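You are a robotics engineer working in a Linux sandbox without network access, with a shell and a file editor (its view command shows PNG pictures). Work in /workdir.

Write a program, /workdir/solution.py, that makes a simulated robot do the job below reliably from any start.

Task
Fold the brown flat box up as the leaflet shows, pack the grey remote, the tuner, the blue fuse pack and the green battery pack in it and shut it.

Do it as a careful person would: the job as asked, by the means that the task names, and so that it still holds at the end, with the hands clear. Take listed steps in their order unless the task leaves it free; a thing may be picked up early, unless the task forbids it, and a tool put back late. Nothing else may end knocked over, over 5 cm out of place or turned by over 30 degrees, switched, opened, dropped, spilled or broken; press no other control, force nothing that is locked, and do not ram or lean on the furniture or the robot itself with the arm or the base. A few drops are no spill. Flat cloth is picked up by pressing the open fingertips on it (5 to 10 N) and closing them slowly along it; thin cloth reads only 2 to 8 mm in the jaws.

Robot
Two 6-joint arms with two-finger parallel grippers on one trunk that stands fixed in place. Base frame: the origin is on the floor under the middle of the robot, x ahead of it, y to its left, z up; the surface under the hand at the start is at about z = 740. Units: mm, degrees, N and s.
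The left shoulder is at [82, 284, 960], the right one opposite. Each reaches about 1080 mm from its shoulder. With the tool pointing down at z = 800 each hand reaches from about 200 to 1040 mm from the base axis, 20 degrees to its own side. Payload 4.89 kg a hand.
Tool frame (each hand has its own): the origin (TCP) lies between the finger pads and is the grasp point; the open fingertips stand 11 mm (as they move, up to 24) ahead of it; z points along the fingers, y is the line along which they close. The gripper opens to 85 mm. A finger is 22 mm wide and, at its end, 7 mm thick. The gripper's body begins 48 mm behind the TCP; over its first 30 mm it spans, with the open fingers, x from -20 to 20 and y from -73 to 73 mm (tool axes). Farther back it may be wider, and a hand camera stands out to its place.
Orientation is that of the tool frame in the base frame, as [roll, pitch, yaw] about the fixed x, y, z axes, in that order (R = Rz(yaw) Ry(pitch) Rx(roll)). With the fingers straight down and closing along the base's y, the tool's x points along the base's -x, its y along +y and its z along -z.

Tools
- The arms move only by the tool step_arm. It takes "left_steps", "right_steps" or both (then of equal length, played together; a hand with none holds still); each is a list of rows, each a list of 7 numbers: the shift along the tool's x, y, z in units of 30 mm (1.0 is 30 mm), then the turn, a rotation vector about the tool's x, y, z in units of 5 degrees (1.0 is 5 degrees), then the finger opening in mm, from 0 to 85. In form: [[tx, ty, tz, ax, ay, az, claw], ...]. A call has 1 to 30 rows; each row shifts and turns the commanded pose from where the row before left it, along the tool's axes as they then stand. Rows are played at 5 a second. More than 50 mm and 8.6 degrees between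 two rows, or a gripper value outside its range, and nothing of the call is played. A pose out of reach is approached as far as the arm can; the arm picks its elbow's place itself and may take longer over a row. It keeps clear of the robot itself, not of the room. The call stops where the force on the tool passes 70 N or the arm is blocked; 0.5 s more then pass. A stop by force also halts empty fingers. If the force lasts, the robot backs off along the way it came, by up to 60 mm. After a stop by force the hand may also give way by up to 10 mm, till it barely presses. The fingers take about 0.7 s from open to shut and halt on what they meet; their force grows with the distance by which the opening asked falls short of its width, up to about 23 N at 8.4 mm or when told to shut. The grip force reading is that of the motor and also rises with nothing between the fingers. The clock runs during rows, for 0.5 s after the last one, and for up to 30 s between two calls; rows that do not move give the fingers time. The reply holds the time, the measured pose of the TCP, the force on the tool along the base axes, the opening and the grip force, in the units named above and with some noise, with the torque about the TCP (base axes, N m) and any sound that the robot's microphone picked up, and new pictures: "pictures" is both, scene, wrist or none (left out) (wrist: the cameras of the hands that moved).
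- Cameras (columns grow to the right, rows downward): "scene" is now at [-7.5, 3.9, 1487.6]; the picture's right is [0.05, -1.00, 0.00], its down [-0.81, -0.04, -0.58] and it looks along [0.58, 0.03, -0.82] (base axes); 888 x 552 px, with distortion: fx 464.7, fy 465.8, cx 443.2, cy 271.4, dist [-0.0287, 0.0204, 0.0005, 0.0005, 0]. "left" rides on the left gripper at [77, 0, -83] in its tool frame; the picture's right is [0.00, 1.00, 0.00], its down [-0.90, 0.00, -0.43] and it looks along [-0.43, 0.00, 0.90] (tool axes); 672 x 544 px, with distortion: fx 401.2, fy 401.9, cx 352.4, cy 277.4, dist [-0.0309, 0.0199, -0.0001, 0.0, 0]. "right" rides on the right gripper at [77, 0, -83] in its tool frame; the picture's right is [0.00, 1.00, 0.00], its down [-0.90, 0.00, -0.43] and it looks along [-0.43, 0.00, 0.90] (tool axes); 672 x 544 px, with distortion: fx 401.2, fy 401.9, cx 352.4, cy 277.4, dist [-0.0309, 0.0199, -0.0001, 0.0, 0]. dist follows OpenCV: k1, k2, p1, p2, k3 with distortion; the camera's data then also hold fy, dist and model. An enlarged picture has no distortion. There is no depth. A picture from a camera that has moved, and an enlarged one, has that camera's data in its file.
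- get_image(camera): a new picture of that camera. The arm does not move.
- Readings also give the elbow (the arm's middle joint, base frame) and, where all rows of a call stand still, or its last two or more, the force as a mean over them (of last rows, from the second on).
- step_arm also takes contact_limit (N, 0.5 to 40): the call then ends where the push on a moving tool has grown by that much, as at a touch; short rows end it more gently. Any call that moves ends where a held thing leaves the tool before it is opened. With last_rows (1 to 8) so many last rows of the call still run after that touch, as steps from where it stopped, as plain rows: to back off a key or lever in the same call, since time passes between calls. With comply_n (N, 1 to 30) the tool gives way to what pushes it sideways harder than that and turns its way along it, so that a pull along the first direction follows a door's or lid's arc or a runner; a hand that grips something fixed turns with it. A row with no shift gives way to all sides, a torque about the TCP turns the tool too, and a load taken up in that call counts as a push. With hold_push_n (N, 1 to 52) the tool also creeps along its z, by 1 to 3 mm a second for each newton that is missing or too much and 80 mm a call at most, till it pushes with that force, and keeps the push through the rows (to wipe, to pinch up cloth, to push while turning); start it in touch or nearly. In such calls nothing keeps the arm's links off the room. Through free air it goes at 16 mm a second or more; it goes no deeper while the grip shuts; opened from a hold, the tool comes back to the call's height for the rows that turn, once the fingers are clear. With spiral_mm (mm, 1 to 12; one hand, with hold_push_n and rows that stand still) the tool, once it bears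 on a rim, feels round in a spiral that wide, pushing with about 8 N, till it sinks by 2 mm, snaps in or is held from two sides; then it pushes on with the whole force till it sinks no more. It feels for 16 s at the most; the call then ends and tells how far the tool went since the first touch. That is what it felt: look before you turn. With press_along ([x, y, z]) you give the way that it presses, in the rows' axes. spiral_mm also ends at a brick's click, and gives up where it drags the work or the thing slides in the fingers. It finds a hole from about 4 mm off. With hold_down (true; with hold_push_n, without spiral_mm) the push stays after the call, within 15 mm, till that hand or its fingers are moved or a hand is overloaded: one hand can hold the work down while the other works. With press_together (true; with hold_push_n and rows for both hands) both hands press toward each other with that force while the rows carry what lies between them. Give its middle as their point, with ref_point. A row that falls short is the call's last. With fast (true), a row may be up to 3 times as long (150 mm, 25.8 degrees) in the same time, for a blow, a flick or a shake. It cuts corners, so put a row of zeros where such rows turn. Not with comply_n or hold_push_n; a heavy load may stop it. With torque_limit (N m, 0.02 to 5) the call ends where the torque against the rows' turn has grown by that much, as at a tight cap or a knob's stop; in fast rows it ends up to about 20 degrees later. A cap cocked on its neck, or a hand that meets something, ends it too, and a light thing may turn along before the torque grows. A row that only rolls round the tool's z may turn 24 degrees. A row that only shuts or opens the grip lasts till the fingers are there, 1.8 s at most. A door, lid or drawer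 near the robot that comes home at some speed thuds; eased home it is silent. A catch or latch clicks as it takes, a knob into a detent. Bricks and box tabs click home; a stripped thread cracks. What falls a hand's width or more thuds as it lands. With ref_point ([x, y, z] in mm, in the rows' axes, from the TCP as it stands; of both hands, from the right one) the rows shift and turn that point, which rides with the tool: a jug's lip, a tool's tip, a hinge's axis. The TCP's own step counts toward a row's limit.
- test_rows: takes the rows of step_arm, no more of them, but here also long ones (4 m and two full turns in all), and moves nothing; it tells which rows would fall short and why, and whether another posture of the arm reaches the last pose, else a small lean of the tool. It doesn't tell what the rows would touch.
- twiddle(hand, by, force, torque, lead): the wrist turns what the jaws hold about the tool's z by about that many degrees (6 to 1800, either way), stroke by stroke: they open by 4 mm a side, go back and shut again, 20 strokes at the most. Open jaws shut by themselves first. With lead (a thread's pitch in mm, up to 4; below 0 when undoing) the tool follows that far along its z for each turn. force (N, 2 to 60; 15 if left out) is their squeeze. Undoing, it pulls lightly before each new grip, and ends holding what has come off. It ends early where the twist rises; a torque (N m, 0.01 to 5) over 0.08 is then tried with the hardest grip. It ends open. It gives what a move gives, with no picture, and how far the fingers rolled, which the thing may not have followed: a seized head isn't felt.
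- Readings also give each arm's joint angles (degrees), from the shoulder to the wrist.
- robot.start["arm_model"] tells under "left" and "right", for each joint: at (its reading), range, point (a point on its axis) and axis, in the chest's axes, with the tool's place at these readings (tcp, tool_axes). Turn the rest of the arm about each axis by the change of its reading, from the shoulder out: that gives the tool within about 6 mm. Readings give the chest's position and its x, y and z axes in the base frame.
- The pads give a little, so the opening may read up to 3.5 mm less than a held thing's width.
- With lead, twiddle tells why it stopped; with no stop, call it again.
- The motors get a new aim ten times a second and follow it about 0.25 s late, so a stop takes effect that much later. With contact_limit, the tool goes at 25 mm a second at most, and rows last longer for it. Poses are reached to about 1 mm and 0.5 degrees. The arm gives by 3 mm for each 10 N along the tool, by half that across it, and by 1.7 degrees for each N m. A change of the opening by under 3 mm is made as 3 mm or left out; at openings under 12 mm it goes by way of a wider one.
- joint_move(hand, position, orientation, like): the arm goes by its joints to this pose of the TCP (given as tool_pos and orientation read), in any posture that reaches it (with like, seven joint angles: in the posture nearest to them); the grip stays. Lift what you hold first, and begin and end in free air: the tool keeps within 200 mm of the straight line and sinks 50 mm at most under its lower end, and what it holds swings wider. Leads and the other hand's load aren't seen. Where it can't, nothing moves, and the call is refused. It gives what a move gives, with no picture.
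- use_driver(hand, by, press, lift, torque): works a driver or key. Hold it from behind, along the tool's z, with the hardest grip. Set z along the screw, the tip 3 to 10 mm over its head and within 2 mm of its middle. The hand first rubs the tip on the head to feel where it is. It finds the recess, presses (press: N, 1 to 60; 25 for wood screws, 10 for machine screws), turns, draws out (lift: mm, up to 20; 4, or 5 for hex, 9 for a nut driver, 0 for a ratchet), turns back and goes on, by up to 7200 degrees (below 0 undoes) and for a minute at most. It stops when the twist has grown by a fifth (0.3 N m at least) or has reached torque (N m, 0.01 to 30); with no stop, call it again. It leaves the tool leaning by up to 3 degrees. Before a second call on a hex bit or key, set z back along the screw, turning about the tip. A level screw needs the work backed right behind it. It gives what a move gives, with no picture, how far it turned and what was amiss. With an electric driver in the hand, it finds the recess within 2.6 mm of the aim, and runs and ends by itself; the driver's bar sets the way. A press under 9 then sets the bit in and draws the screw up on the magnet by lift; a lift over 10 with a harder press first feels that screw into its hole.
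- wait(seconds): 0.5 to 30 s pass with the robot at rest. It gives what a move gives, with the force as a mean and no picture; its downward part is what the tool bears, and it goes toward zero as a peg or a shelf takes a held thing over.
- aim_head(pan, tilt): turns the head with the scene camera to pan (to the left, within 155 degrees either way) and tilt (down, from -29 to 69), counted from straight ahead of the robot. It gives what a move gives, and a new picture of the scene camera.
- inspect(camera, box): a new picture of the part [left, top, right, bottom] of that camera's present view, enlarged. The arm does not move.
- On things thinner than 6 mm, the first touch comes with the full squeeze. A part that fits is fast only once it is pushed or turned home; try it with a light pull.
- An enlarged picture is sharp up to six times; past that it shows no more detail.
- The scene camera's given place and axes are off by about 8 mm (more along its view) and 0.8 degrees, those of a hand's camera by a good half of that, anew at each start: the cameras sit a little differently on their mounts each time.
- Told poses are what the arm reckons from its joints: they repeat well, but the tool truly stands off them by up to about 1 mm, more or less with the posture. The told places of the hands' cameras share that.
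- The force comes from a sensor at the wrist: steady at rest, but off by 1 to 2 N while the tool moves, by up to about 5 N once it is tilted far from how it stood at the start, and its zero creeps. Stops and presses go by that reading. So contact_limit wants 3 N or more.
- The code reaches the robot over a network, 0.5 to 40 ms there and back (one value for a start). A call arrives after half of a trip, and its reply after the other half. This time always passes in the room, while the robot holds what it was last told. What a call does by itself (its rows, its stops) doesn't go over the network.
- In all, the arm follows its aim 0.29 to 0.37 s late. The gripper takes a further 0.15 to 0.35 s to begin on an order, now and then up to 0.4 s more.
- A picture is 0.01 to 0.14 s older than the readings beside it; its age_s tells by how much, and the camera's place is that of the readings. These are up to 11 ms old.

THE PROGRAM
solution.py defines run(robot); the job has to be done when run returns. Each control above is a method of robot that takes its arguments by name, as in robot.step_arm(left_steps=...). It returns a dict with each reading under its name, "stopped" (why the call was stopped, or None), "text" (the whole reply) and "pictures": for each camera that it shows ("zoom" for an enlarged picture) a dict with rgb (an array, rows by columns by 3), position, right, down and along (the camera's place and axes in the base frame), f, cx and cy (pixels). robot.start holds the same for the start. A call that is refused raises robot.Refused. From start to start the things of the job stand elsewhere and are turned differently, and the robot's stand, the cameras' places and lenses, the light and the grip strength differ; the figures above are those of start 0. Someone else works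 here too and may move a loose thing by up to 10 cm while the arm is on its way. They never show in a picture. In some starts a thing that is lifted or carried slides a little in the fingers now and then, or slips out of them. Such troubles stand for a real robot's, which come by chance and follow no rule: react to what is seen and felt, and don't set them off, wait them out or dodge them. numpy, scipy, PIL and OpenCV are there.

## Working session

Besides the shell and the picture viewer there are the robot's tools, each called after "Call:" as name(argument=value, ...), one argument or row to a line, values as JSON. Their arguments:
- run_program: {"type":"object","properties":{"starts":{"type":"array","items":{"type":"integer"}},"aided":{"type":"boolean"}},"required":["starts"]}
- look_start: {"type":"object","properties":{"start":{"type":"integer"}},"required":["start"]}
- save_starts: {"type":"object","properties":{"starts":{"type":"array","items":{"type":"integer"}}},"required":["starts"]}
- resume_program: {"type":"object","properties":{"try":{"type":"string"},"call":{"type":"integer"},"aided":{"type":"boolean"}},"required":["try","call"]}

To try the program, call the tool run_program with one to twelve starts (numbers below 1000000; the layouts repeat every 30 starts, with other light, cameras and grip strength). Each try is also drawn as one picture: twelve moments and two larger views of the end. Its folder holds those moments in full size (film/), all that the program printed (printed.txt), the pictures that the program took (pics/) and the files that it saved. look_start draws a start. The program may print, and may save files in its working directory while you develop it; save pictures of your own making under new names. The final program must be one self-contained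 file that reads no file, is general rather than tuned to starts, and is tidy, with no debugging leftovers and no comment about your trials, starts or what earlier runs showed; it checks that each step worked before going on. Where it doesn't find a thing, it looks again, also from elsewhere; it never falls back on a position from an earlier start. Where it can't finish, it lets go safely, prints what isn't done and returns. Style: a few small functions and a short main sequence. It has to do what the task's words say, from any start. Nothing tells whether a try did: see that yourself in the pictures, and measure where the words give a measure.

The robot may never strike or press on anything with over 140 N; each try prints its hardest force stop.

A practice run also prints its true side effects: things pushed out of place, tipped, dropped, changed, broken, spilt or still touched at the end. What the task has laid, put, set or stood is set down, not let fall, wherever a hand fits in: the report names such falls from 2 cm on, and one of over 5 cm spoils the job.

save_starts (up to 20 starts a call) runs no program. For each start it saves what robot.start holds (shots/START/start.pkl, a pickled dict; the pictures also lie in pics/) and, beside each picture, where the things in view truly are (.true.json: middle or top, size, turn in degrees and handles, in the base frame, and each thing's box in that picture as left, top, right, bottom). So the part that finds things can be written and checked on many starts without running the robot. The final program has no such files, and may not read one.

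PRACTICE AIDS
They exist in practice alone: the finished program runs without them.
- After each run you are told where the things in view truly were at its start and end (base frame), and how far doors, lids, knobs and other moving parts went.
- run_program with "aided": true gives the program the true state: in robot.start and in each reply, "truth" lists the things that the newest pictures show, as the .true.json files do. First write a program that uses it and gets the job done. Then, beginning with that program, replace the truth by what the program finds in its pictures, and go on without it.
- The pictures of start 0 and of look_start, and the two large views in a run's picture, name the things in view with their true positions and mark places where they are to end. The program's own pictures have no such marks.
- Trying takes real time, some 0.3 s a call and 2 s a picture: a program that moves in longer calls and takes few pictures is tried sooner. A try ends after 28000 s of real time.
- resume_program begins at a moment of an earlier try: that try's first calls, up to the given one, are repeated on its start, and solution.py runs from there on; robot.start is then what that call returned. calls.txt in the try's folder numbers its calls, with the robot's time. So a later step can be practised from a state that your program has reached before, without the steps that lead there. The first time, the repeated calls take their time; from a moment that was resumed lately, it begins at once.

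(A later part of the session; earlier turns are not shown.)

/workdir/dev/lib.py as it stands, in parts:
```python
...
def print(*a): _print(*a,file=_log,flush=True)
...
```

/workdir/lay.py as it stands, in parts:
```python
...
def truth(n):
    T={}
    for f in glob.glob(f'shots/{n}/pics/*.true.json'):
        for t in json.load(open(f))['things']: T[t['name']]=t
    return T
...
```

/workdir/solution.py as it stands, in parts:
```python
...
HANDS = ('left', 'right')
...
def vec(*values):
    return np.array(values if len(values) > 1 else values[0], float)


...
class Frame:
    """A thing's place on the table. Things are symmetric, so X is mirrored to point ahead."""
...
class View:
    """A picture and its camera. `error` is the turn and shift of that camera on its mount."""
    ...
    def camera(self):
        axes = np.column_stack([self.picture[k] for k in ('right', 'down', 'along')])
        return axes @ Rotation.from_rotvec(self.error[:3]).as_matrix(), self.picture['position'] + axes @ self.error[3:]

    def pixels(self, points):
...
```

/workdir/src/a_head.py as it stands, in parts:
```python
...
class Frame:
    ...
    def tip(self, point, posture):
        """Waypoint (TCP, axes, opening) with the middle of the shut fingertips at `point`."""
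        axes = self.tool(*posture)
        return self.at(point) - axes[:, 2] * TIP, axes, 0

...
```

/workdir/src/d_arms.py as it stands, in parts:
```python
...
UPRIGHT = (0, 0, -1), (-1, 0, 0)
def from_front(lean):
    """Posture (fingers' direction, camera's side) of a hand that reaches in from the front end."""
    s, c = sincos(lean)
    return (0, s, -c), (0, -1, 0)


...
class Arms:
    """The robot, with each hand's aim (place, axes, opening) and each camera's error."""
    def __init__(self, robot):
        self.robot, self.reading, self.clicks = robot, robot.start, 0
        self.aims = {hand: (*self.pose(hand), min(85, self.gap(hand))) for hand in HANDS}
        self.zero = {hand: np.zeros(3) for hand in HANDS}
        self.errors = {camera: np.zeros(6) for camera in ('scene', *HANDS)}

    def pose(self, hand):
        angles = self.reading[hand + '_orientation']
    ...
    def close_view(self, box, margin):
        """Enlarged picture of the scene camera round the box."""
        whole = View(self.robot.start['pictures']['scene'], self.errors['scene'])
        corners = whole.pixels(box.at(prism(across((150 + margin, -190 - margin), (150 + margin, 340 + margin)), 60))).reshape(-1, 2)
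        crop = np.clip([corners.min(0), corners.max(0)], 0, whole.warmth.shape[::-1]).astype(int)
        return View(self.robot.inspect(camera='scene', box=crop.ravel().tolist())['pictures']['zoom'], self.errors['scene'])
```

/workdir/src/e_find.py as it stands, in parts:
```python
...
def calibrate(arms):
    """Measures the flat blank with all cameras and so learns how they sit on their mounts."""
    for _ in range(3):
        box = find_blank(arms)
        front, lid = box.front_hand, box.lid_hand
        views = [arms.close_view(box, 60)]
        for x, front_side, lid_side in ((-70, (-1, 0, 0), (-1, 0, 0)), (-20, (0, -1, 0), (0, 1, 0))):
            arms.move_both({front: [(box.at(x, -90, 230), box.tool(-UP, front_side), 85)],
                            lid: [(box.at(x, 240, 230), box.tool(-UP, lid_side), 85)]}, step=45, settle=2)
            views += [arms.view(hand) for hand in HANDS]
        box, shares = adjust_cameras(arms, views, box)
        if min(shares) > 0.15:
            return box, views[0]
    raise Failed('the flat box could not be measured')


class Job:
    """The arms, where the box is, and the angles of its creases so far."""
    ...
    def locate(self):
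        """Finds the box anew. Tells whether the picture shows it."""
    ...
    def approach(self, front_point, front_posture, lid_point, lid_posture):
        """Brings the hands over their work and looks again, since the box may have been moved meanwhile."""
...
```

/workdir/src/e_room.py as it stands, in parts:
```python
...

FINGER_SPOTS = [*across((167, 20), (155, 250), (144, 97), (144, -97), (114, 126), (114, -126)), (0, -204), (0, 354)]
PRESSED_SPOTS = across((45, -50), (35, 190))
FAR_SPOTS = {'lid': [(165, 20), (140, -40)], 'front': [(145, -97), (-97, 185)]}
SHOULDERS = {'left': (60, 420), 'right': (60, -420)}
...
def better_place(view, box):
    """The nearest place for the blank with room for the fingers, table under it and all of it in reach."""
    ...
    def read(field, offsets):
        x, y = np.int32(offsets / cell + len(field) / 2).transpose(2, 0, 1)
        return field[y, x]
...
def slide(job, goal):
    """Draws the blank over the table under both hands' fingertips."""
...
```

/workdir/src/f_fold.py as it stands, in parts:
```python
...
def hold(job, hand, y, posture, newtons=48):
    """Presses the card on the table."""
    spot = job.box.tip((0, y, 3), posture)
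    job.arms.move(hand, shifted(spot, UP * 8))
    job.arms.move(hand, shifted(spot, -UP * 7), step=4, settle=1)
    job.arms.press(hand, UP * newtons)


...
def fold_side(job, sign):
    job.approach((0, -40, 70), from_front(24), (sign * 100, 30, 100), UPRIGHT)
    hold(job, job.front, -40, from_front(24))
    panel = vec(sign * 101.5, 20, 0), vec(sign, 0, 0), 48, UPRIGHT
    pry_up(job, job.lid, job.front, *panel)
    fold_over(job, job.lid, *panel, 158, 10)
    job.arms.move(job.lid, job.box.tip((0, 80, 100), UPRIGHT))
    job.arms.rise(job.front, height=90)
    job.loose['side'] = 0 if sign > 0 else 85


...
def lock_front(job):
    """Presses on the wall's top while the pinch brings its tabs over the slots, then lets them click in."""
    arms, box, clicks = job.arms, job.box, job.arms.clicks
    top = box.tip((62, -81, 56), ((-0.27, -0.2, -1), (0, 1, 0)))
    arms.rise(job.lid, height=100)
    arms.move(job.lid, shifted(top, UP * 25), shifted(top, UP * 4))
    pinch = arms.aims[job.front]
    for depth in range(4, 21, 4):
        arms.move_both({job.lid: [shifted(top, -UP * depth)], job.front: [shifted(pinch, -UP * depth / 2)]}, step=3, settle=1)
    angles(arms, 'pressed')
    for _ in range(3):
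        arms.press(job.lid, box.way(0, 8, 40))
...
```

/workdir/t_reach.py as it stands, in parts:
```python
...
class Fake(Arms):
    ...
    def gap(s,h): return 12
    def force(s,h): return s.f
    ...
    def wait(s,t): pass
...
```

View /workdir/pics/s.png

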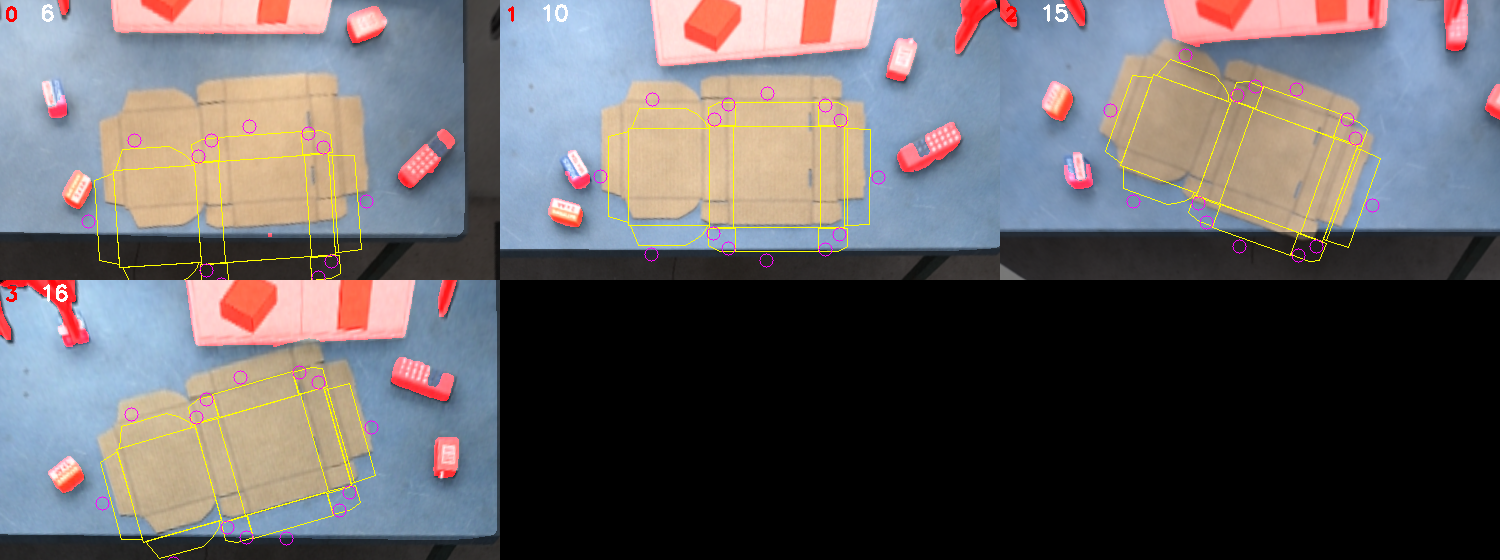

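```bash
cd /workdir && python3 - <<'E'
p='src/f_fold.py'; s=open(p).read()
s=s.replace("""    job.approach((0, -40, 70), from_front(24), (sign * 100, 30, 100), UPRIGHT)
    hold(job, job.front, -40, from_front(24))
    panel = vec(sign * 101.5, 20, 0)""","""    job.approach((0, -10, 70), from_front(24), (sign * 100, 70, 100), UPRIGHT)
    hold(job, job.front, -10, from_front(24))
    panel = vec(sign * 101.5, 55, 0)""").replace("job.box.tip((0, 80, 100), UPRIGHT)","job.box.tip((0, 115, 100), UPRIGHT)")
s=s.replace("((-0.27, -0.2, -1), (0, 1, 0))","((-0.15, -0.5, -1), (0, 1, 0))")
open(p,'w').write(s)
p='src/e_room.py'; s=open(p).read()
s=s.replace("(167, 20)","(167, 55)").replace("[(165, 20), (140, -40)]","[(163, 55), (100, 15)]")
open(p,'w').write(s)
E
python3 t_reach.py | grep -v '{}'; python3 t_room.py
cat > src/z_dev.py <<'E'
# ================================================================ dev
import json, time, builtins, pickle, base64, traceback
np.set_printoptions(precision=1, suppress=True, linewidth=200)
_log = open('log.txt', 'w')
def log(*a): builtins.print(*a, file=_log, flush=True)
def note(*a): log('  ', *[round(float(x), 2) if isinstance(x, (float, np.floating)) else x for x in a])
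class Spy:
    def __init__(s, robot, calls=0):
        s.r = robot; s.start = robot.start; s.Refused = robot.Refused; s.calls = calls; s.truth = {}; s.time = robot.start.get('time', 0); s.see(robot.start)
    def see(s, r):
        s.time = r.get('time', s.time)
        for t in r.get('truth') or []: s.truth[t['name'].replace('brown flat box ', '')] = dict(t, time=s.time, call=s.calls)
        if r.get('stopped'): log('   STOP', s.calls, s.time, r['stopped'][:80])
        for l in r.get('text', '').split('\n'):
            if 'heard' in l or 'short' in l: log('   TEXT', s.time, l[:150])
        return r
    def __getattr__(s, k):
        def f(**kw):
            s.calls += 1
            return s.see(getattr(s.r, k)(**kw))
        return f
def true_place(spy):
    b = spy.truth.get('brown flat box')
    return vec(*b['centre'][:2], b['yaw']) if b else np.zeros(3)
def dplace(a, b): return (a - b + 180) % 360 - 180
def folds(spy):
    sh = lambda k: ''.join(w[0].upper() if w in ('left', 'right') else w[:2] for w in k.split())
    return ' '.join(f"{sh(k)}={t['now']:.0f}" for k, t in sorted(spy.truth.items()) if abs(t.get('now', 0)) > .9 and t['call'] == spy.calls)
def seen(job, box, near, wide):
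    spy = job.arms.robot
    log('   seen', f'#{spy.calls}', box.place, 'err', dplace(box.place, true_place(spy)) if spy.truth else '', 'share', round(near[1], 2), round(wide[1], 2), 'score', round(wide[2], 2), folds(spy))
VERBOSE = True
def angles(arms, tag='', zoom=None, half=170):
    spy = arms.robot
    if VERBOSE:
        if zoom is None: spy.get_image(camera='scene')
        else:
            v = arms.scene; u, w = v.pixels(zoom); h = 465 * half / np.linalg.norm(zoom - v.camera()[1])
            spy.inspect(camera='scene', box=[int(max(0, u - h)), int(max(0, w - h * .62)), int(min(888, u + h)), int(min(552, w + h * .62))])
    b = spy.truth.get('brown flat box', {})
    log('  ', tag, f'#{spy.calls}', 'R', arms.force('right'), 'L', arms.force('left'), f"gaps {arms.gap('right')} {arms.gap('left')}", folds(spy), b.get('centre'), b.get('yaw'), b.get('tilt'))
def checkpoint(job, index):
    a = job.arms; cam = {k: v for k, v in a.scene.picture.items() if k != 'rgb'}
    state = dict(index=index, calls=a.robot.calls, place=job.box.place, firm=job.firm, loose=job.loose, aims=a.aims, zero=a.zero, errors=a.errors, cam=cam, extra=getattr(job, 'packed', None))
    with open('states.txt', 'a') as f: f.write(f"{index} {a.robot.calls} {base64.b64encode(pickle.dumps(state)).decode()}\n")
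def restore(robot, text):
    st = pickle.loads(base64.b64decode(text)); spy = Spy(robot, st['calls'])
    pics = dict(robot.start.get('pictures') or {}); pics['scene'] = dict(st['cam'], rgb=np.zeros((552, 888, 3), np.uint8)); spy.start = dict(robot.start, pictures=pics)
    if 'left_tool_pos' not in spy.start: spy.start = dict(spy.wait(seconds=.5), pictures=pics)
    arms = Arms(spy); arms.aims, arms.zero = st['aims'], st['zero']
    for k in arms.errors: arms.errors[k][:] = st['errors'][k]
    job = Job(arms, Frame(*st['place'])); job.firm, job.loose = st['firm'], st['loose']
    if st['extra'] is not None: job.packed = st['extra']
    return job, st['index']
E
python3 - <<'E'
p='/workdir/src/d_arms.py'; s=open(p).read()
s=s.replace("""for camera in ('scene', *HANDS)}
""","""for camera in ('scene', *HANDS)}
        self.scene = View(robot.start['pictures']['scene'], self.errors['scene'])
""")
s=s.replace("""        whole = View(self.robot.start['pictures']['scene'], self.errors['scene'])
        corners = whole.pixels(""","""        corners = self.scene.pixels(""").replace("whole.warmth","self.scene.warmth")
open(p,'w').write(s)
p='/workdir/src/e_find.py'; s=open(p).read()
s=s.replace("views = [arms.close_view(box, 60)]","views = [arms.close_view(box, 130)]")
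open(p,'w').write(s)
E
cat > src/m1.py <<'E'
def make_room(job, view):
    goal = better_place(view, job.box)
    note('goal', goal.place - job.box.place)
    if np.any(goal.place != job.box.place):
        slide(job, goal)
STEPS = [(fold_side, 1), (fold_side, -1), (fold_back_ears,), (fold_front_ears,), (raise_front,), (fold_front,), (square_back_ears,),
         (crease_back,), (fold_wing, 1), (fold_wing, -1), (fold_flap,)]
def run(robot):
    try:
        if STATE: job, first = restore(robot, STATE)
        else:
            arms = Arms(Spy(robot)); box, view = calibrate(arms); job = Job(arms, box); first = 0
            log('box', box.place, 'true', true_place(arms.robot))
            make_room(job, view)
        for i, (step, *args) in list(enumerate(STEPS))[first:LAST]:
            checkpoint(job, i); log(i, step.__name__, *args, f'#{job.arms.robot.calls} t={job.arms.robot.time}')
            step(job, *args)
        checkpoint(job, i + 1); job.locate(); log('done', job.arms.robot.time)
    except Failed as e: log('FAILED', e); angles(job.arms, 'end', job.box.origin, 250)
    except Exception: log(traceback.format_exc())
E
cat > b.sh <<'E'
#!/bin/bash
# b.sh LAST [rundir index]
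cd /workdir; cat src/[a-h]_*.py src/z_dev.py src/m1.py > solution.py
echo "LAST = ${1:-None}" >> solution.py
if [ -n "$2" ]; then l=$(grep "^$3 " runs/$2/states.txt | tail -1); echo "STATE = '$(echo $l | cut -d' ' -f3)'" >> solution.py; echo resume $2 call $(echo $l | cut -d' ' -f2); else echo "STATE = None" >> solution.py; fi
python3 -m py_compile solution.py
E
cat > l.sh <<'E'
#!/bin/bash
# l.sh [grep pattern] [run number]
cd /workdir; n=${2:-$(ls runs | tail -1 | cut -c1-3)}; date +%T
for d in runs/${n}_*; do echo "== $d"; grep -E -- "${1:-.}" $d/log.txt | sed "s/'//g; s/  */ /g; s/\[ /[/g; s/\. / /g; s/\.\]/]/g; s/\.0\([],]\)/\1/g" | cut -c1-${W:-220}; done
E
./b.sh 6
```

```text
6 [668.0, -201.0] 4.0 {'fold_side1:L': -32, 'fold_back_ears:L': 11, 'lock_front:L': 7}
15 [610.0, 147.0] -20.0 {'raise_lid:F': -6}
16 [761.0, 15.0] 16.0 {'fold_front_ears:F': -29}
23 [616.0, -154.0] -7.0 {'fold_side1:L': 10}
0 [0. 0.] [1.8, 1.8] 204 fold_side1:L
1 [-20.  20.] [5.8, 41.6] 150 raise_lid:F
2 [4. 4.] [3.6, 6.6] 121 fold_front_ears:F
6 [-68. -12.] [14.7, 44.5] 15 fold_side1:L
7 [-12.  -4.] [4.3, 21.2] 41 fold_side1:L
8 [-12.  16.] [5.0, 36.1] 68 fold_side1:L
9 [-20.   0.] [5.0, 38.0] 146 raise_lid:F
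10 [-4. -4.] [3.6, 8.4] 18 fold_side1:L
15 [-40. -12.] [7.2, 69.6] 25 raise_lid:F
16 [-44. -12.] [7.6, 58.4] 15 fold_front_ears:F
18 [-4.  0.] [3.4, 6.0] 40 fold_side1:L
21 [0. 0.] [1.2, 1.2] 85 fold_side1:L
23 [0. 0.] [1.3, 1.3] 10 fold_side1:L
28 [-4. 20.] [5.0, 34.0] 187 crease_back:F
29 [-12.   0.] [4.2, 22.0] 68 fold_side1:L
```

Call:
run_program(
  starts=[1,6,11,16],
  aided=true,
)

```text
start 1: the program ran to its end; ended at 298 s after 174 calls; force stops 0; side effects: none; picture: runs/040_start1/film.png
truly, at the start (base frame, mm): brown flat box middle [569.0, 18.0, 741.0], turned -8.0 degrees; grey remote middle [551.0, -241.0, 749.0], turned 0.0 degrees; brown flat box inside top [569.0, 20.0, 743.0], turned -8.0 degrees; tuner middle [760.0, -211.0, 748.0], turned 33.0 degrees; blue fuse pack middle [686.0, 387.0, 751.0], turned -179.0 degrees; green battery pack middle [791.0, 367.0, 749.0], turned -146.0 degrees; brown flat box lid middle [599.0, 232.0, 741.0], turned to 0.0 degrees (shut 90.0, open 0.0); brown flat box lid flap middle [613.0, 332.0, 741.0], turned to 0.0 degrees (shut 90.0, open 0.0); brown flat box left lid wing middle [485.0, 251.0, 741.0], turned to 0.0 degrees (shut 90.0, open 0.0); brown flat box right lid wing middle [714.0, 219.0, 741.0], turned to 0.0 degrees (shut 90.0, open 0.0); brown flat box back wall middle [584.0, 128.0, 741.0], turned to -0.0 degrees (shut 90.0, open 0.0); brown flat box inner wall middle [546.0, -146.0, 741.0], turned to -0.0 degrees (shut 90.0, open 0.0); brown flat box right front ear middle [677.0, -111.0, 741.0], turned to -0.0 degrees (shut 90.0, open 0.0); brown flat box wall top middle [550.0, -119.0, 741.0], turned to -0.0 degrees (shut 90.0, open 0.0); brown flat box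 left back ear middle [460.0, 144.0, 741.0], turned to 0.0 degrees (shut 90.0, open 0.0); brown flat box front wall middle [553.0, -92.0, 741.0], turned to -0.0 degrees (shut 90.0, open 0.0)
truly, at the end (base frame, mm): brown flat box middle [548.0, 22.0, 742.0], turned -9.0 degrees; grey remote middle [551.0, -241.0, 749.0], turned 0.0 degrees; brown flat box inside top [548.0, 24.0, 743.0], turned -9.0 degrees; tuner middle [760.0, -211.0, 748.0], turned 33.0 degrees; blue fuse pack middle [686.0, 387.0, 751.0], turned -179.0 degrees; green battery pack middle [791.0, 367.0, 749.0], turned -146.0 degrees; brown flat box wall top middle [535.0, -61.0, 790.0], turned to 89.9 degrees (shut 90.0, open 0.0); brown flat box right front ear middle [606.0, -72.0, 766.0], turned to 89.6 degrees (shut 90.0, open 0.0); brown flat box left front ear middle [463.0, -49.0, 766.0], turned to 89.6 degrees (shut 90.0, open 0.0); brown flat box inner wall middle [535.0, -57.0, 766.0], turned to 89.3 degrees (shut 90.0, open 0.0); brown flat box front wall middle [534.0, -64.0, 766.0], turned to 89.4 degrees (shut 90.0, open 0.0); brown flat box right side middle [648.0, 6.0, 766.0], turned to 89.3 degrees (shut 90.0, open 0.0); brown flat box left side middle [447.0, 38.0, 766.0], turned to 89.3 degrees (shut 90.0, open 0.0); brown flat box right back ear middle [636.0, 97.0, 766.0], turned to 79.6 degrees (shut 90.0, open 0.0); brown flat box left back ear middle [487.0, 121.0, 766.0], turned to 79.3 degrees (shut 90.0, open 0.0); brown flat box back wall middle [565.0, 131.0, 742.0], turned to -0.1 degrees (shut 90.0, open 0.0)
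truly, parts that move: brown flat box lid turns from 90 (shut) to 0 (open) degrees: 0 at the start, 0 to 0 on the way, -0 at the end; brown flat box lid flap turns from 90 (shut) to 0 (open) degrees: 0 at the start, 0 to 0 on the way, 0 at the end; brown flat box left lid wing turns from 90 (shut) to 0 (open) degrees: 0 at the start, 0 to 0 on the way, 0 at the end; brown flat box right lid wing turns from 90 (shut) to 0 (open) degrees: 0 at the start, 0 to 0 on the way, 0 at the end; brown flat box back wall turns from 90 (shut) to 0 (open) degrees: -0 at the start, -1.5 to -0 on the way, -0.1 at the end; brown flat box inner wall turns from 90 (shut) to 0 (open) degrees: -0 at the start, -0 to 122.7 on the way, 89.3 at the end; brown flat box right front ear turns from 90 (shut) to 0 (open) degrees: -0 at the start, -39.7 to 144.9 on the way, 89.6 at the end; brown flat box wall top turns from 90 (shut) to 0 (open) degrees: -0 at the start, -0 to 90.7 on the way, 89.9 at the end

start 6: the program ran to its end; ended at 300 s after 180 calls; force stops 0; side effects: none; picture: runs/040_start6/film.png
truly, at the start (base frame, mm): brown flat box middle [668.0, -201.0, 741.0], turned 4.0 degrees; grey remote middle [645.0, -510.0, 749.0], turned 44.0 degrees; brown flat box inside top [668.0, -199.0, 743.0], turned 4.0 degrees; tuner middle [912.0, -394.0, 748.0], turned -157.0 degrees; blue fuse pack middle [762.0, 226.0, 751.0], turned -167.0 degrees; green battery pack middle [580.0, 181.0, 749.0], turned -29.0 degrees; brown flat box lid flap middle [645.0, 115.0, 741.0], turned to 0.0 degrees (shut 90.0, open 0.0); brown flat box lid middle [653.0, 15.0, 741.0], turned to 0.0 degrees (shut 90.0, open 0.0); brown flat box right lid wing middle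 [768.0, 26.0, 741.0], turned to 0.0 degrees (shut 90.0, open 0.0); brown flat box left lid wing middle [537.0, 10.0, 741.0], turned to 0.0 degrees (shut 90.0, open 0.0); brown flat box left front ear middle [551.0, -322.0, 741.0], turned to -0.0 degrees (shut 90.0, open 0.0); brown flat box inner wall middle [680.0, -366.0, 741.0], turned to -0.0 degrees (shut 90.0, open 0.0); brown flat box wall top middle [678.0, -339.0, 741.0], turned to -0.0 degrees (shut 90.0, open 0.0); brown flat box front wall middle [676.0, -312.0, 741.0], turned to -0.0 degrees (shut 90.0, open 0.0); brown flat box back wall middle [660.0, -91.0, 741.0], turned to -0.0 degrees (shut 90.0, open 0.0); brown flat box left side middle [543.0, -210.0, 741.0], turned to 0.0 degrees (shut 90.0, open 0.0)
truly, at the end (base frame, mm): brown flat box middle [615.0, -217.0, 742.0], turned 3.0 degrees; grey remote middle [645.0, -510.0, 749.0], turned 44.0 degrees; brown flat box inside top [615.0, -215.0, 743.0], turned 3.0 degrees; tuner middle [912.0, -394.0, 748.0], turned -157.0 degrees; green battery pack middle [580.0, 181.0, 749.0], turned -29.0 degrees; brown flat box wall top middle [620.0, -300.0, 789.0], turned to 92.7 degrees (shut 90.0, open 0.0); brown flat box right front ear middle [692.0, -296.0, 766.0], turned to 89.6 degrees (shut 90.0, open 0.0); brown flat box left front ear middle [548.0, -304.0, 766.0], turned to 89.6 degrees (shut 90.0, open 0.0); brown flat box front wall middle [620.0, -304.0, 766.0], turned to 89.4 degrees (shut 90.0, open 0.0); brown flat box inner wall middle [620.0, -297.0, 766.0], turned to 86.5 degrees (shut 90.0, open 0.0); brown flat box right side middle [717.0, -212.0, 766.0], turned to 89.7 degrees (shut 90.0, open 0.0); brown flat box left side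 middle [514.0, -222.0, 766.0], turned to 89.7 degrees (shut 90.0, open 0.0); brown flat box right back ear middle [686.0, -125.0, 766.0], turned to 78.7 degrees (shut 90.0, open 0.0); brown flat box left back ear middle [536.0, -133.0, 766.0], turned to 79.4 degrees (shut 90.0, open 0.0); brown flat box back wall middle [610.0, -106.0, 742.0], turned to -0.1 degrees (shut 90.0, open 0.0); brown flat box lid middle [604.0, -1.0, 741.0], turned to 0.1 degrees (shut 90.0, open 0.0)
truly, parts that move: brown flat box lid flap turns from 90 (shut) to 0 (open) degrees: 0 at the start, 0 to 0 on the way, 0 at the end; brown flat box lid turns from 90 (shut) to 0 (open) degrees: 0 at the start, 0 to 0.1 on the way, 0.1 at the end; brown flat box right lid wing turns from 90 (shut) to 0 (open) degrees: 0 at the start, 0 to 0.1 on the way, 0.1 at the end; brown flat box left lid wing turns from 90 (shut) to 0 (open) degrees: 0 at the start, 0 to 0 on the way, 0 at the end; brown flat box left front ear turns from 90 (shut) to 0 (open) degrees: -0 at the start, -40.8 to 147.1 on the way, 89.6 at the end; brown flat box inner wall turns from 90 (shut) to 0 (open) degrees: -0 at the start, -0 to 121.1 on the way, 86.5 at the end; brown flat box wall top turns from 90 (shut) to 0 (open) degrees: -0 at the start, -0 to 93.8 on the way, 92.7 at the end; brown flat box front wall turns from 90 (shut) to 0 (open) degrees: -0 at the start, -0 to 92.1 on the way, 89.4 at the end

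start 11: the program ran to its end; ended at 71 s after 50 calls; force stops 0; side effects: flat box is still touched; picture: runs/040_start11/film.png
truly, at the start (base frame, mm): brown flat box middle [699.0, 107.0, 741.0], turned 151.0 degrees; grey remote middle [630.0, -419.0, 749.0], turned 0.0 degrees; brown flat box inside top [698.0, 106.0, 743.0], turned 151.0 degrees; tuner middle [783.0, -364.0, 748.0], turned -29.0 degrees; blue fuse pack middle [952.0, 263.0, 751.0], turned 36.0 degrees; green battery pack middle [579.0, 347.0, 749.0], turned 46.0 degrees; brown flat box right front ear middle [645.0, 267.0, 741.0], turned to -0.0 degrees (shut 90.0, open 0.0); brown flat box inner wall middle [780.0, 251.0, 741.0], turned to -0.0 degrees (shut 90.0, open 0.0); brown flat box wall top middle [767.0, 228.0, 741.0], turned to -0.0 degrees (shut 90.0, open 0.0); brown flat box lid flap middle [543.0, -169.0, 741.0], turned to 0.0 degrees (shut 90.0, open 0.0); brown flat box front wall middle [753.0, 204.0, 741.0], turned to -0.0 degrees (shut 90.0, open 0.0); brown flat box right side middle [589.0, 169.0, 741.0], turned to 0.0 degrees (shut 90.0, open 0.0); brown flat box lid middle [592.0, -81.0, 741.0], turned to 0.0 degrees (shut 90.0, open 0.0); brown flat box right lid wing middle [490.0, -27.0, 741.0], turned to 0.0 degrees (shut 90.0, open 0.0); brown flat box left lid wing middle [691.0, -141.0, 741.0], turned to 0.0 degrees (shut 90.0, open 0.0); brown flat box back wall middle [644.0, 11.0, 741.0], turned to -0.0 degrees (shut 90.0, open 0.0)
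truly, at the end (base frame, mm): brown flat box middle [699.0, 107.0, 741.0], turned 150.0 degrees; brown flat box inside top [698.0, 106.0, 743.0], turned 150.0 degrees; green battery pack middle [579.0, 347.0, 749.0], turned 46.0 degrees; brown flat box front wall middle [754.0, 204.0, 741.0], turned to 0.0 degrees (shut 90.0, open 0.0); brown flat box left side middle [808.0, 45.0, 742.0], turned to 0.5 degrees (shut 90.0, open 0.0); brown flat box left back ear middle [753.0, -51.0, 742.0], turned to 0.0 degrees (shut 90.0, open 0.0); brown flat box wall top middle [767.0, 227.0, 742.0], turned to -0.0 degrees (shut 90.0, open 0.0); brown flat box right side middle [590.0, 170.0, 741.0], turned to 0.0 degrees (shut 90.0, open 0.0); brown flat box back wall middle [644.0, 11.0, 741.0], turned to 0.0 degrees (shut 90.0, open 0.0); leaflet middle [973.0, -43.0, 873.0], turned -97.0 degrees; brown flat box inner wall middle [780.0, 251.0, 742.0], turned to -0.0 degrees (shut 90.0, open 0.0); brown flat box right front ear middle [645.0, 267.0, 742.0], turned to -0.0 degrees (shut 90.0, open 0.0); brown flat box left front ear middle [863.0, 143.0, 742.0], turned to 0.0 degrees (shut 90.0, open 0.0); brown flat box right back ear middle [535.0, 74.0, 742.0], turned to 0.0 degrees (shut 90.0, open 0.0); brown flat box left lid wing middle [690.0, -140.0, 741.0], turned to 0.0 degrees (shut 90.0, open 0.0); brown flat box lid middle [592.0, -80.0, 741.0], turned to -0.0 degrees (shut 90.0, open 0.0)
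truly, parts that move: brown flat box right front ear turns from 90 (shut) to 0 (open) degrees: -0 at the start, -0 to -0 on the way, -0 at the end; brown flat box inner wall turns from 90 (shut) to 0 (open) degrees: -0 at the start, -0 to -0 on the way, -0 at the end; brown flat box wall top turns from 90 (shut) to 0 (open) degrees: -0 at the start, -0 to -0 on the way, -0 at the end; brown flat box lid flap turns from 90 (shut) to 0 (open) degrees: 0 at the start, 0 to 0 on the way, 0 at the end; brown flat box front wall turns from 90 (shut) to 0 (open) degrees: -0 at the start, -0 to -0 on the way, 0 at the end; brown flat box right side turns from 90 (shut) to 0 (open) degrees: 0 at the start, 0 to 0 on the way, 0 at the end; brown flat box lid turns from 90 (shut) to 0 (open) degrees: 0 at the start, 0 to 0 on the way, -0 at the end; brown flat box right lid wing turns from 90 (shut) to 0 (open) degrees: 0 at the start, 0 to 0 on the way, 0 at the end

start 16: the program ran to its end; ended at 324 s after 193 calls; force stops 0; side effects: none; picture: runs/040_start16/film.png
truly, at the start (base frame, mm): brown flat box middle [761.0, 15.0, 741.0], turned 16.0 degrees; grey remote middle [855.0, -290.0, 749.0], turned -19.0 degrees; brown flat box inside top [760.0, 17.0, 743.0], turned 16.0 degrees; tuner middle [694.0, -336.0, 748.0], turned 87.0 degrees; blue fuse pack middle [951.0, 406.0, 751.0], turned -73.0 degrees; green battery pack middle [663.0, 418.0, 749.0], turned 129.0 degrees; brown flat box lid flap middle [673.0, 320.0, 741.0], turned to 0.0 degrees (shut 90.0, open 0.0); brown flat box lid middle [701.0, 223.0, 741.0], turned to 0.0 degrees (shut 90.0, open 0.0); brown flat box left lid wing middle [589.0, 194.0, 741.0], turned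 to 0.0 degrees (shut 90.0, open 0.0); brown flat box right lid wing middle [811.0, 258.0, 741.0], turned to 0.0 degrees (shut 90.0, open 0.0); brown flat box left front ear middle [671.0, -127.0, 741.0], turned to -0.0 degrees (shut 90.0, open 0.0); brown flat box back wall middle [730.0, 122.0, 741.0], turned to -0.0 degrees (shut 90.0, open 0.0); brown flat box inner wall middle [806.0, -143.0, 741.0], turned to -0.0 degrees (shut 90.0, open 0.0); brown flat box wall top middle [799.0, -118.0, 741.0], turned to -0.0 degrees (shut 90.0, open 0.0); brown flat box left back ear middle [610.0, 87.0, 741.0], turned to 0.0 degrees (shut 90.0, open 0.0); brown flat box right back ear middle [851.0, 156.0, 741.0], turned to 0.0 degrees (shut 90.0, open 0.0)
truly, at the end (base frame, mm): brown flat box middle [729.0, -6.0, 742.0], turned 15.0 degrees; grey remote middle [855.0, -290.0, 749.0], turned -19.0 degrees; brown flat box inside top [729.0, -5.0, 743.0], turned 15.0 degrees; tuner middle [694.0, -336.0, 748.0], turned 87.0 degrees; green battery pack middle [663.0, 418.0, 749.0], turned 129.0 degrees; brown flat box wall top middle [750.0, -87.0, 789.0], turned to 92.9 degrees (shut 90.0, open 0.0); brown flat box right front ear middle [820.0, -69.0, 766.0], turned to 89.6 degrees (shut 90.0, open 0.0); brown flat box left front ear middle [680.0, -105.0, 766.0], turned to 89.6 degrees (shut 90.0, open 0.0); brown flat box front wall middle [751.0, -91.0, 766.0], turned to 89.4 degrees (shut 90.0, open 0.0); brown flat box inner wall middle [749.0, -84.0, 766.0], turned to 86.3 degrees (shut 90.0, open 0.0); brown flat box right side middle [828.0, 19.0, 766.0], turned to 89.7 degrees (shut 90.0, open 0.0); brown flat box left side middle [631.0, -32.0, 766.0],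 turned to 89.7 degrees (shut 90.0, open 0.0); brown flat box right back ear middle [780.0, 98.0, 766.0], turned to 78.6 degrees (shut 90.0, open 0.0); brown flat box left back ear middle [635.0, 60.0, 766.0], turned to 79.7 degrees (shut 90.0, open 0.0); leaflet middle [1035.0, -42.0, 873.0], turned -88.0 degrees; brown flat box back wall middle [701.0, 101.0, 742.0], turned to -0.1 degrees (shut 90.0, open 0.0)
truly, parts that move: brown flat box lid flap turns from 90 (shut) to 0 (open) degrees: 0 at the start, 0 to 0 on the way, 0 at the end; brown flat box lid turns from 90 (shut) to 0 (open) degrees: 0 at the start, 0 to 0 on the way, -0 at the end; brown flat box left lid wing turns from 90 (shut) to 0 (open) degrees: 0 at the start, 0 to 0.1 on the way, 0.1 at the end; brown flat box right lid wing turns from 90 (shut) to 0 (open) degrees: 0 at the start, 0 to 0.1 on the way, 0.1 at the end; brown flat box left front ear turns from 90 (shut) to 0 (open) degrees: -0 at the start, -52.4 to 149.3 on the way, 89.6 at the end; brown flat box back wall turns from 90 (shut) to 0 (open) degrees: -0 at the start, -1.1 to -0 on the way, -0.1 at the end; brown flat box inner wall turns from 90 (shut) to 0 (open) degrees: -0 at the start, -0 to 121.9 on the way, 86.3 at the end; brown flat box wall top turns from 90 (shut) to 0 (open) degrees: -0 at the start, -0 to 94 on the way, 92.9 at the end
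```

```bash
cd /workdir && W=190 ./l.sh . 040 | sed 's/[LR]baea=[0-9]* //g; s/[LR]frea=[0-9]* //g' | awk '/start1$/{p=1} /start11$/{p=1} /start16$/{p=0} /start6$/{p=0} p'; W=150 ./l.sh 'goal|slid|seen|STOP|TEXT|edge|lifted' 040 | awk '/start16$/{p=1} /start6$/{p=1} p' | cut -c1-110
```

```text
== runs/040_start1
box [569.2 17.6 352.4] true [569 18 -8]
 cost 5.68 38.0
 goal [-24 12 0]
 seen #12 [569.2 17.4 352.5] err [0.2 -0.6 0.5] share 0.73 0.73 score 0.86 
 slid [array([4.8, -2.6, 10.9]), array([3.1, -4.2, 14.3])]
0 fold_side 1 #20 t=25.4
 seen #22 [549 27 352.4] err [-1 -1 0.4] share 0.83 0.8 score 0.81 
 edge 0.2 [-0.2 0.3 -0.6] [17.5 -5.2 0.6] 4.75
 lifted [10.1 -0.5 7.8]
 top [6.4 0.6 8.7]
1 fold_side -1 #43 t=75.9
 seen #45 [550 26.1 352.8] err [1 -0.9 0.8] share 0.52 0.48 score 0.58 Rbaea=-19 Rfrea=-19 Rsi=88
 edge 0.1 [0.2 0.1 -0.9] [-16.7 1.2 9.2] 5.65
 lifted [-17.2 4.9 18.6]
 top [-5.6 0.5 7.9]
2 fold_back_ears #68 t=125.9
 seen #70 [548.6 26.1 352.4] err [0.6 -0.9 0.4] share 0.76 0.75 score 0.8 Lfrea=-34 Lsi=92 Rbaea=-19 Rfrea=-19 Rsi=88
3 fold_front_ears #82 t=157.5
 seen #84 [548 25.8 352 ] err [-0 -0.2 0 ] share 0.72 0.7 score 0.82 Lsi=85 Rfrea=-19 Rsi=82
4 raise_front #97 t=192.4
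 seen #99 [546.7 26.7 351.9] err [-0.3 -0.3 -0.1] share 0.7 0.7 score 0.85 Lsi=85 Rsi=83
 edge 0.3 [-0.2 -0.7 -1.5] [-2.7 -16.6 5.5] 5.25
 lifted [-1.1 -6.6 3 ]
 front up [-0.7 -1.9 3.2]
5 fold_front #122 t=236.9
 seen #124 [546.5 26.6 352 ] err [0.5 -0.4 0 ] share 0.79 0.76 score 0.84 frwa=46 inwa=32 Lsi=83 Rsi=82 wato=6
 roll 106 #132 R [-0.1 -1.7 7.4] L [-1.7 1.1 45.9] gaps 39.6 0.0 frwa=91 inwa=82 Lsi=82 Rsi=81 wato=20 [547, 27, 741] -8.0 0
 roll 120 #135 R [-1 -0.3 10.5] L [-1.6 0.8 45.9] gaps 35.1 0.0 frwa=91 inwa=97 Lsi=82 Rsi=82 wato=19 [547, 27, 741] -8.0 0
 roll 135 #138 R [-1.2 1.9 15.8] L [-1.5 0.4 45.7] gaps 29.6 0.0 frwa=89 inwa=106 Lsi=83 Rsi=83 wato=21 [547, 27, 741] -8.0 0
 roll 150 #141 R [-2.8 4.4 20.6] L [-1.2 0.2 45.3] gaps 25.2 0.0 frwa=89 inwa=111 Lsi=84 Rsi=84 wato=27 [547, 27, 741] -8.0 0
 roll 165 #144 R [1.3 8.7 11.7] L [-1.9 0.2 46.1] gaps 19.6 0.0 frwa=89 inwa=115 Lsi=86 Rsi=86 wato=34 [547, 27, 741] -8.0 0
 STOP 146 265.0 stopped in row 1 (right hand): the held thing left the tool; the commanded pose 
 roll 180 #148 R [2.4 7.2 7.3] L [-2.7 0.6 44.4] gaps 12.9 0.0 frwa=90 inwa=123 Lsi=88 Rsi=88 wato=49 [547, 27, 741] -8.0 0
 pressed #156 R [1.1 -1 3.7] L [-10.9 4.5 36.7] gaps 12.6 0.0 frwa=90 inwa=105 Lsi=88 Rsi=88 wato=70 [547, 23, 742] -8.0 0
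 hard #160 R [0.9 -2.1 3.8] L [-1.6 6.3 39.1] gaps 12.9 0.0 frwa=89 inwa=104 Lsi=88 Rsi=88 wato=70 [547, 23, 742] -8.0 0
 pinched #165 R [-2.8 -2.5 3.6] L [2.7 3.3 10.7] gaps 9.6 0.0 frwa=90 inwa=110 Lsi=88 Rsi=88 wato=70 [547, 23, 742] -9.0 0
 hard #168 R [-0.9 -3.6 2.2] L [-1.2 8.2 39 ] gaps 9.6 0.0 frwa=90 inwa=109 Lsi=88 Rsi=88 wato=71 [548, 23, 742] -9.0 0
 TEXT 294.2 heard: click, click
 opened #170 R [0.2 -0.3 0.3] L [-0.3 4.9 35 ] gaps 70.3 0.0 bawa=-2 frwa=89 inwa=89 Lsi=89 Rsi=89 wato=91 [548, 22, 743] -9.0 1
 seen #174 [547.5 22.2 351.2] err [-0.5 0.2 0.2] share 0.74 0.75 score 0.81 frwa=89 inwa=89 Lsi=89 Rsi=89 wato=90
done 298.5
== runs/040_start11
box [698.5 107.6 150.7] true [699 107 151]
 cost 1.2 1.2
 goal [0 0 0]
0 fold_side 1 #10 t=9.1
 seen #12 [697.6 108 150.8] err [-1.4 1 -0.2] share 0.61 0.61 score 0.74 
 edge -0.1 [0.4 0.3 -0.9] [15.2 -3.7 0.8] 6.73
 lifted [0.3 -0.3 -0.6]
 edge 0.0 [0.5 0.5 0.1] [15.5 -4.4 1.4] 6.63
 lifted [0.5 -0.6 -0.6]
 edge 0.0 [0.4 -0.1 -1.4] [15 -4.1 1.4] 7.13
 lifted [0.8 -0.2 -0.4]
FAILED a panel did not come up
 end #50 R [-0.5 0.5 0 ] L [-5.5 1.6 50.2] gaps 0.0 0.0 [699, 107, 741] 150.0 0
== runs/040_start16
 goal [-40 -20 0]
 seen #12 [760.2 14.7 15.9] err [-0.8 -0.3 -0.1] share 0.78 0.78 score 0.87 
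 slid [array([5.1, 4.6, 13.9]), array([5.1, 0.7, 13.1])]
 seen #22 [727.9 -2.3 16.1] err [-1.1 -0.3 0.1] share 0.74 0.75 score 0.82 
 edge 0.0 [0.2 0.2 -0.4] [15 2.1 0.3] 4.95
 lifted [0.1 0.1 -0.2]
 edge 0.3 [-0.4 -0.1 0.1] [17.8 1.8 1.2] 5.04
 lifted [5.5 1.7 2 ]
 seen #56 [726.9 -2.5 16.4] err [-1.1 -0.5 0.4] share 0.78 0.79 score 0.74 Rbaea=-21 Rfrea=-21 Rsi=89
 edge 0.1 [1.2 -0 -1.5] [-16.8 -1 6.4] 5.47
 lifted [-13.9 -0.9 13 ]
 seen #85 [724.8 -3.4 16.1] err [-1.2 -0.4 0.1] share 0.7 0.71 score 0.76 Lfrea=-28 Lsi=91 Rbaea=-21 Rfrea=-21
 seen #99 [724.5 -4 16.1] err [-0.5 -1 0.1] share 0.76 0.76 score 0.81 Lbaea=80 Lsi=84 Rbaea=79 Rfrea=-21 Rsi=
 seen #114 [722.9 -3.5 15.8] err [-2.1 -0.5 -0.2] share 0.74 0.75 score 0.84 Lbaea=80 Lfrea=80 Lsi=84 Rbaea=79
 edge 0.3 [-1 -1.3 -0.6] [2.7 -15 4.9] 6.93
 lifted [0.2 -12.6 11.8]
 seen #138 [722.6 -3.8 15.9] err [-1.4 -0.8 -0.1] share 0.84 0.84 score 0.84 frwa=46 inwa=29 Lbaea=80 Lfrea=80
 STOP 160 284.3 stopped in row 1 (right hand): the held thing left the tool; the commanded pose 
 STOP 162 287.6 stopped in row 1 (right hand): the held thing left the tool; the commanded pose 
 STOP 163 289.6 stopped in row 4 (right hand): the held thing left the tool; the commanded pose 
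 STOP 164 291.8 stopped in row 4 (right hand): the held thing left the tool; the commanded pose 
 TEXT 314.8 heard: click, click
 seen #193 [727.5 -6.9 14.4] err [-1.5 -0.9 -0.6] share 0.43 0.43 score 0.64 frwa=89 inwa=86 Lbaea=80 Lfrea=90
== runs/040_start6
 goal [-64 -12 0]
 seen #12 [667.4 -200.8 4.3] err [-0.6 0.2 0.3] share 0.8 0.75 score 0.86 
 slid [array([4.8, 2.4, 12.7]), array([1.8, -0.6, 13.6])]
 seen #22 [612.4 -212.4 4.3] err [-1.6 -0.4 0.3] share 0.58 0.58 score 0.65 
 edge -0.6 [0.8 0.2 -0.2] [16.1 -1.2 0.8] 6.01
 lifted [9.5 2 8.2]
 seen #45 [612.3 -212.6 4.7] err [-1.7 -0.6 -0.3] share 0.71 0.73 score 0.57 Rbaea=-24 Rfrea=-24 Rsi=90
 edge -0.2 [1.8 -0.7 -1.6] [-16.3 -2.1 3.8] 6.41
 lifted [-6.9 -0.6 3.1]
 seen #73 [610.9 -212.9 4.5] err [-2.1 0.1 0.5] share 0.62 0.62 score 0.74 Lfrea=-20 Lsi=89 Rbaea=-24 Rfrea=-2
 seen #88 [611.7 -212.9 4.7] err [-1.3 0.1 0.7] share 0.66 0.66 score 0.78 Lbaea=80 Lsi=82 Rbaea=79 Rfrea=-24 
 seen #103 [610.4 -212.6 4.4] err [-1.6 0.4 0.4] share 0.65 0.66 score 0.81 Lbaea=80 Lfrea=78 Lsi=83 Rbaea=79 
 edge 0.2 [-0 -1.4 -0.4] [0.7 -15.4 1.2] 6.06
 lifted [-1.9 -12.9 10.8]
 seen #125 [610.7 -212.4 4.5] err [-1.3 -0.4 0.5] share 0.71 0.71 score 0.82 frwa=46 inwa=26 Lbaea=80 Lfrea=79
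 STOP 148 264.7 stopped in row 1 (right hand): the held thing left the tool; the commanded pose 
 STOP 149 266.5 stopped in row 4 (right hand): the held thing left the tool; the commanded pose 
 TEXT 295.1 heard: click, click
 seen #180 [613.7 -216 3.1] err [-1.3 1 0.1] share 0.52 0.54 score 0.69 frwa=89 inwa=86 Lbaea=79 Lfrea=90 Lsi=
```

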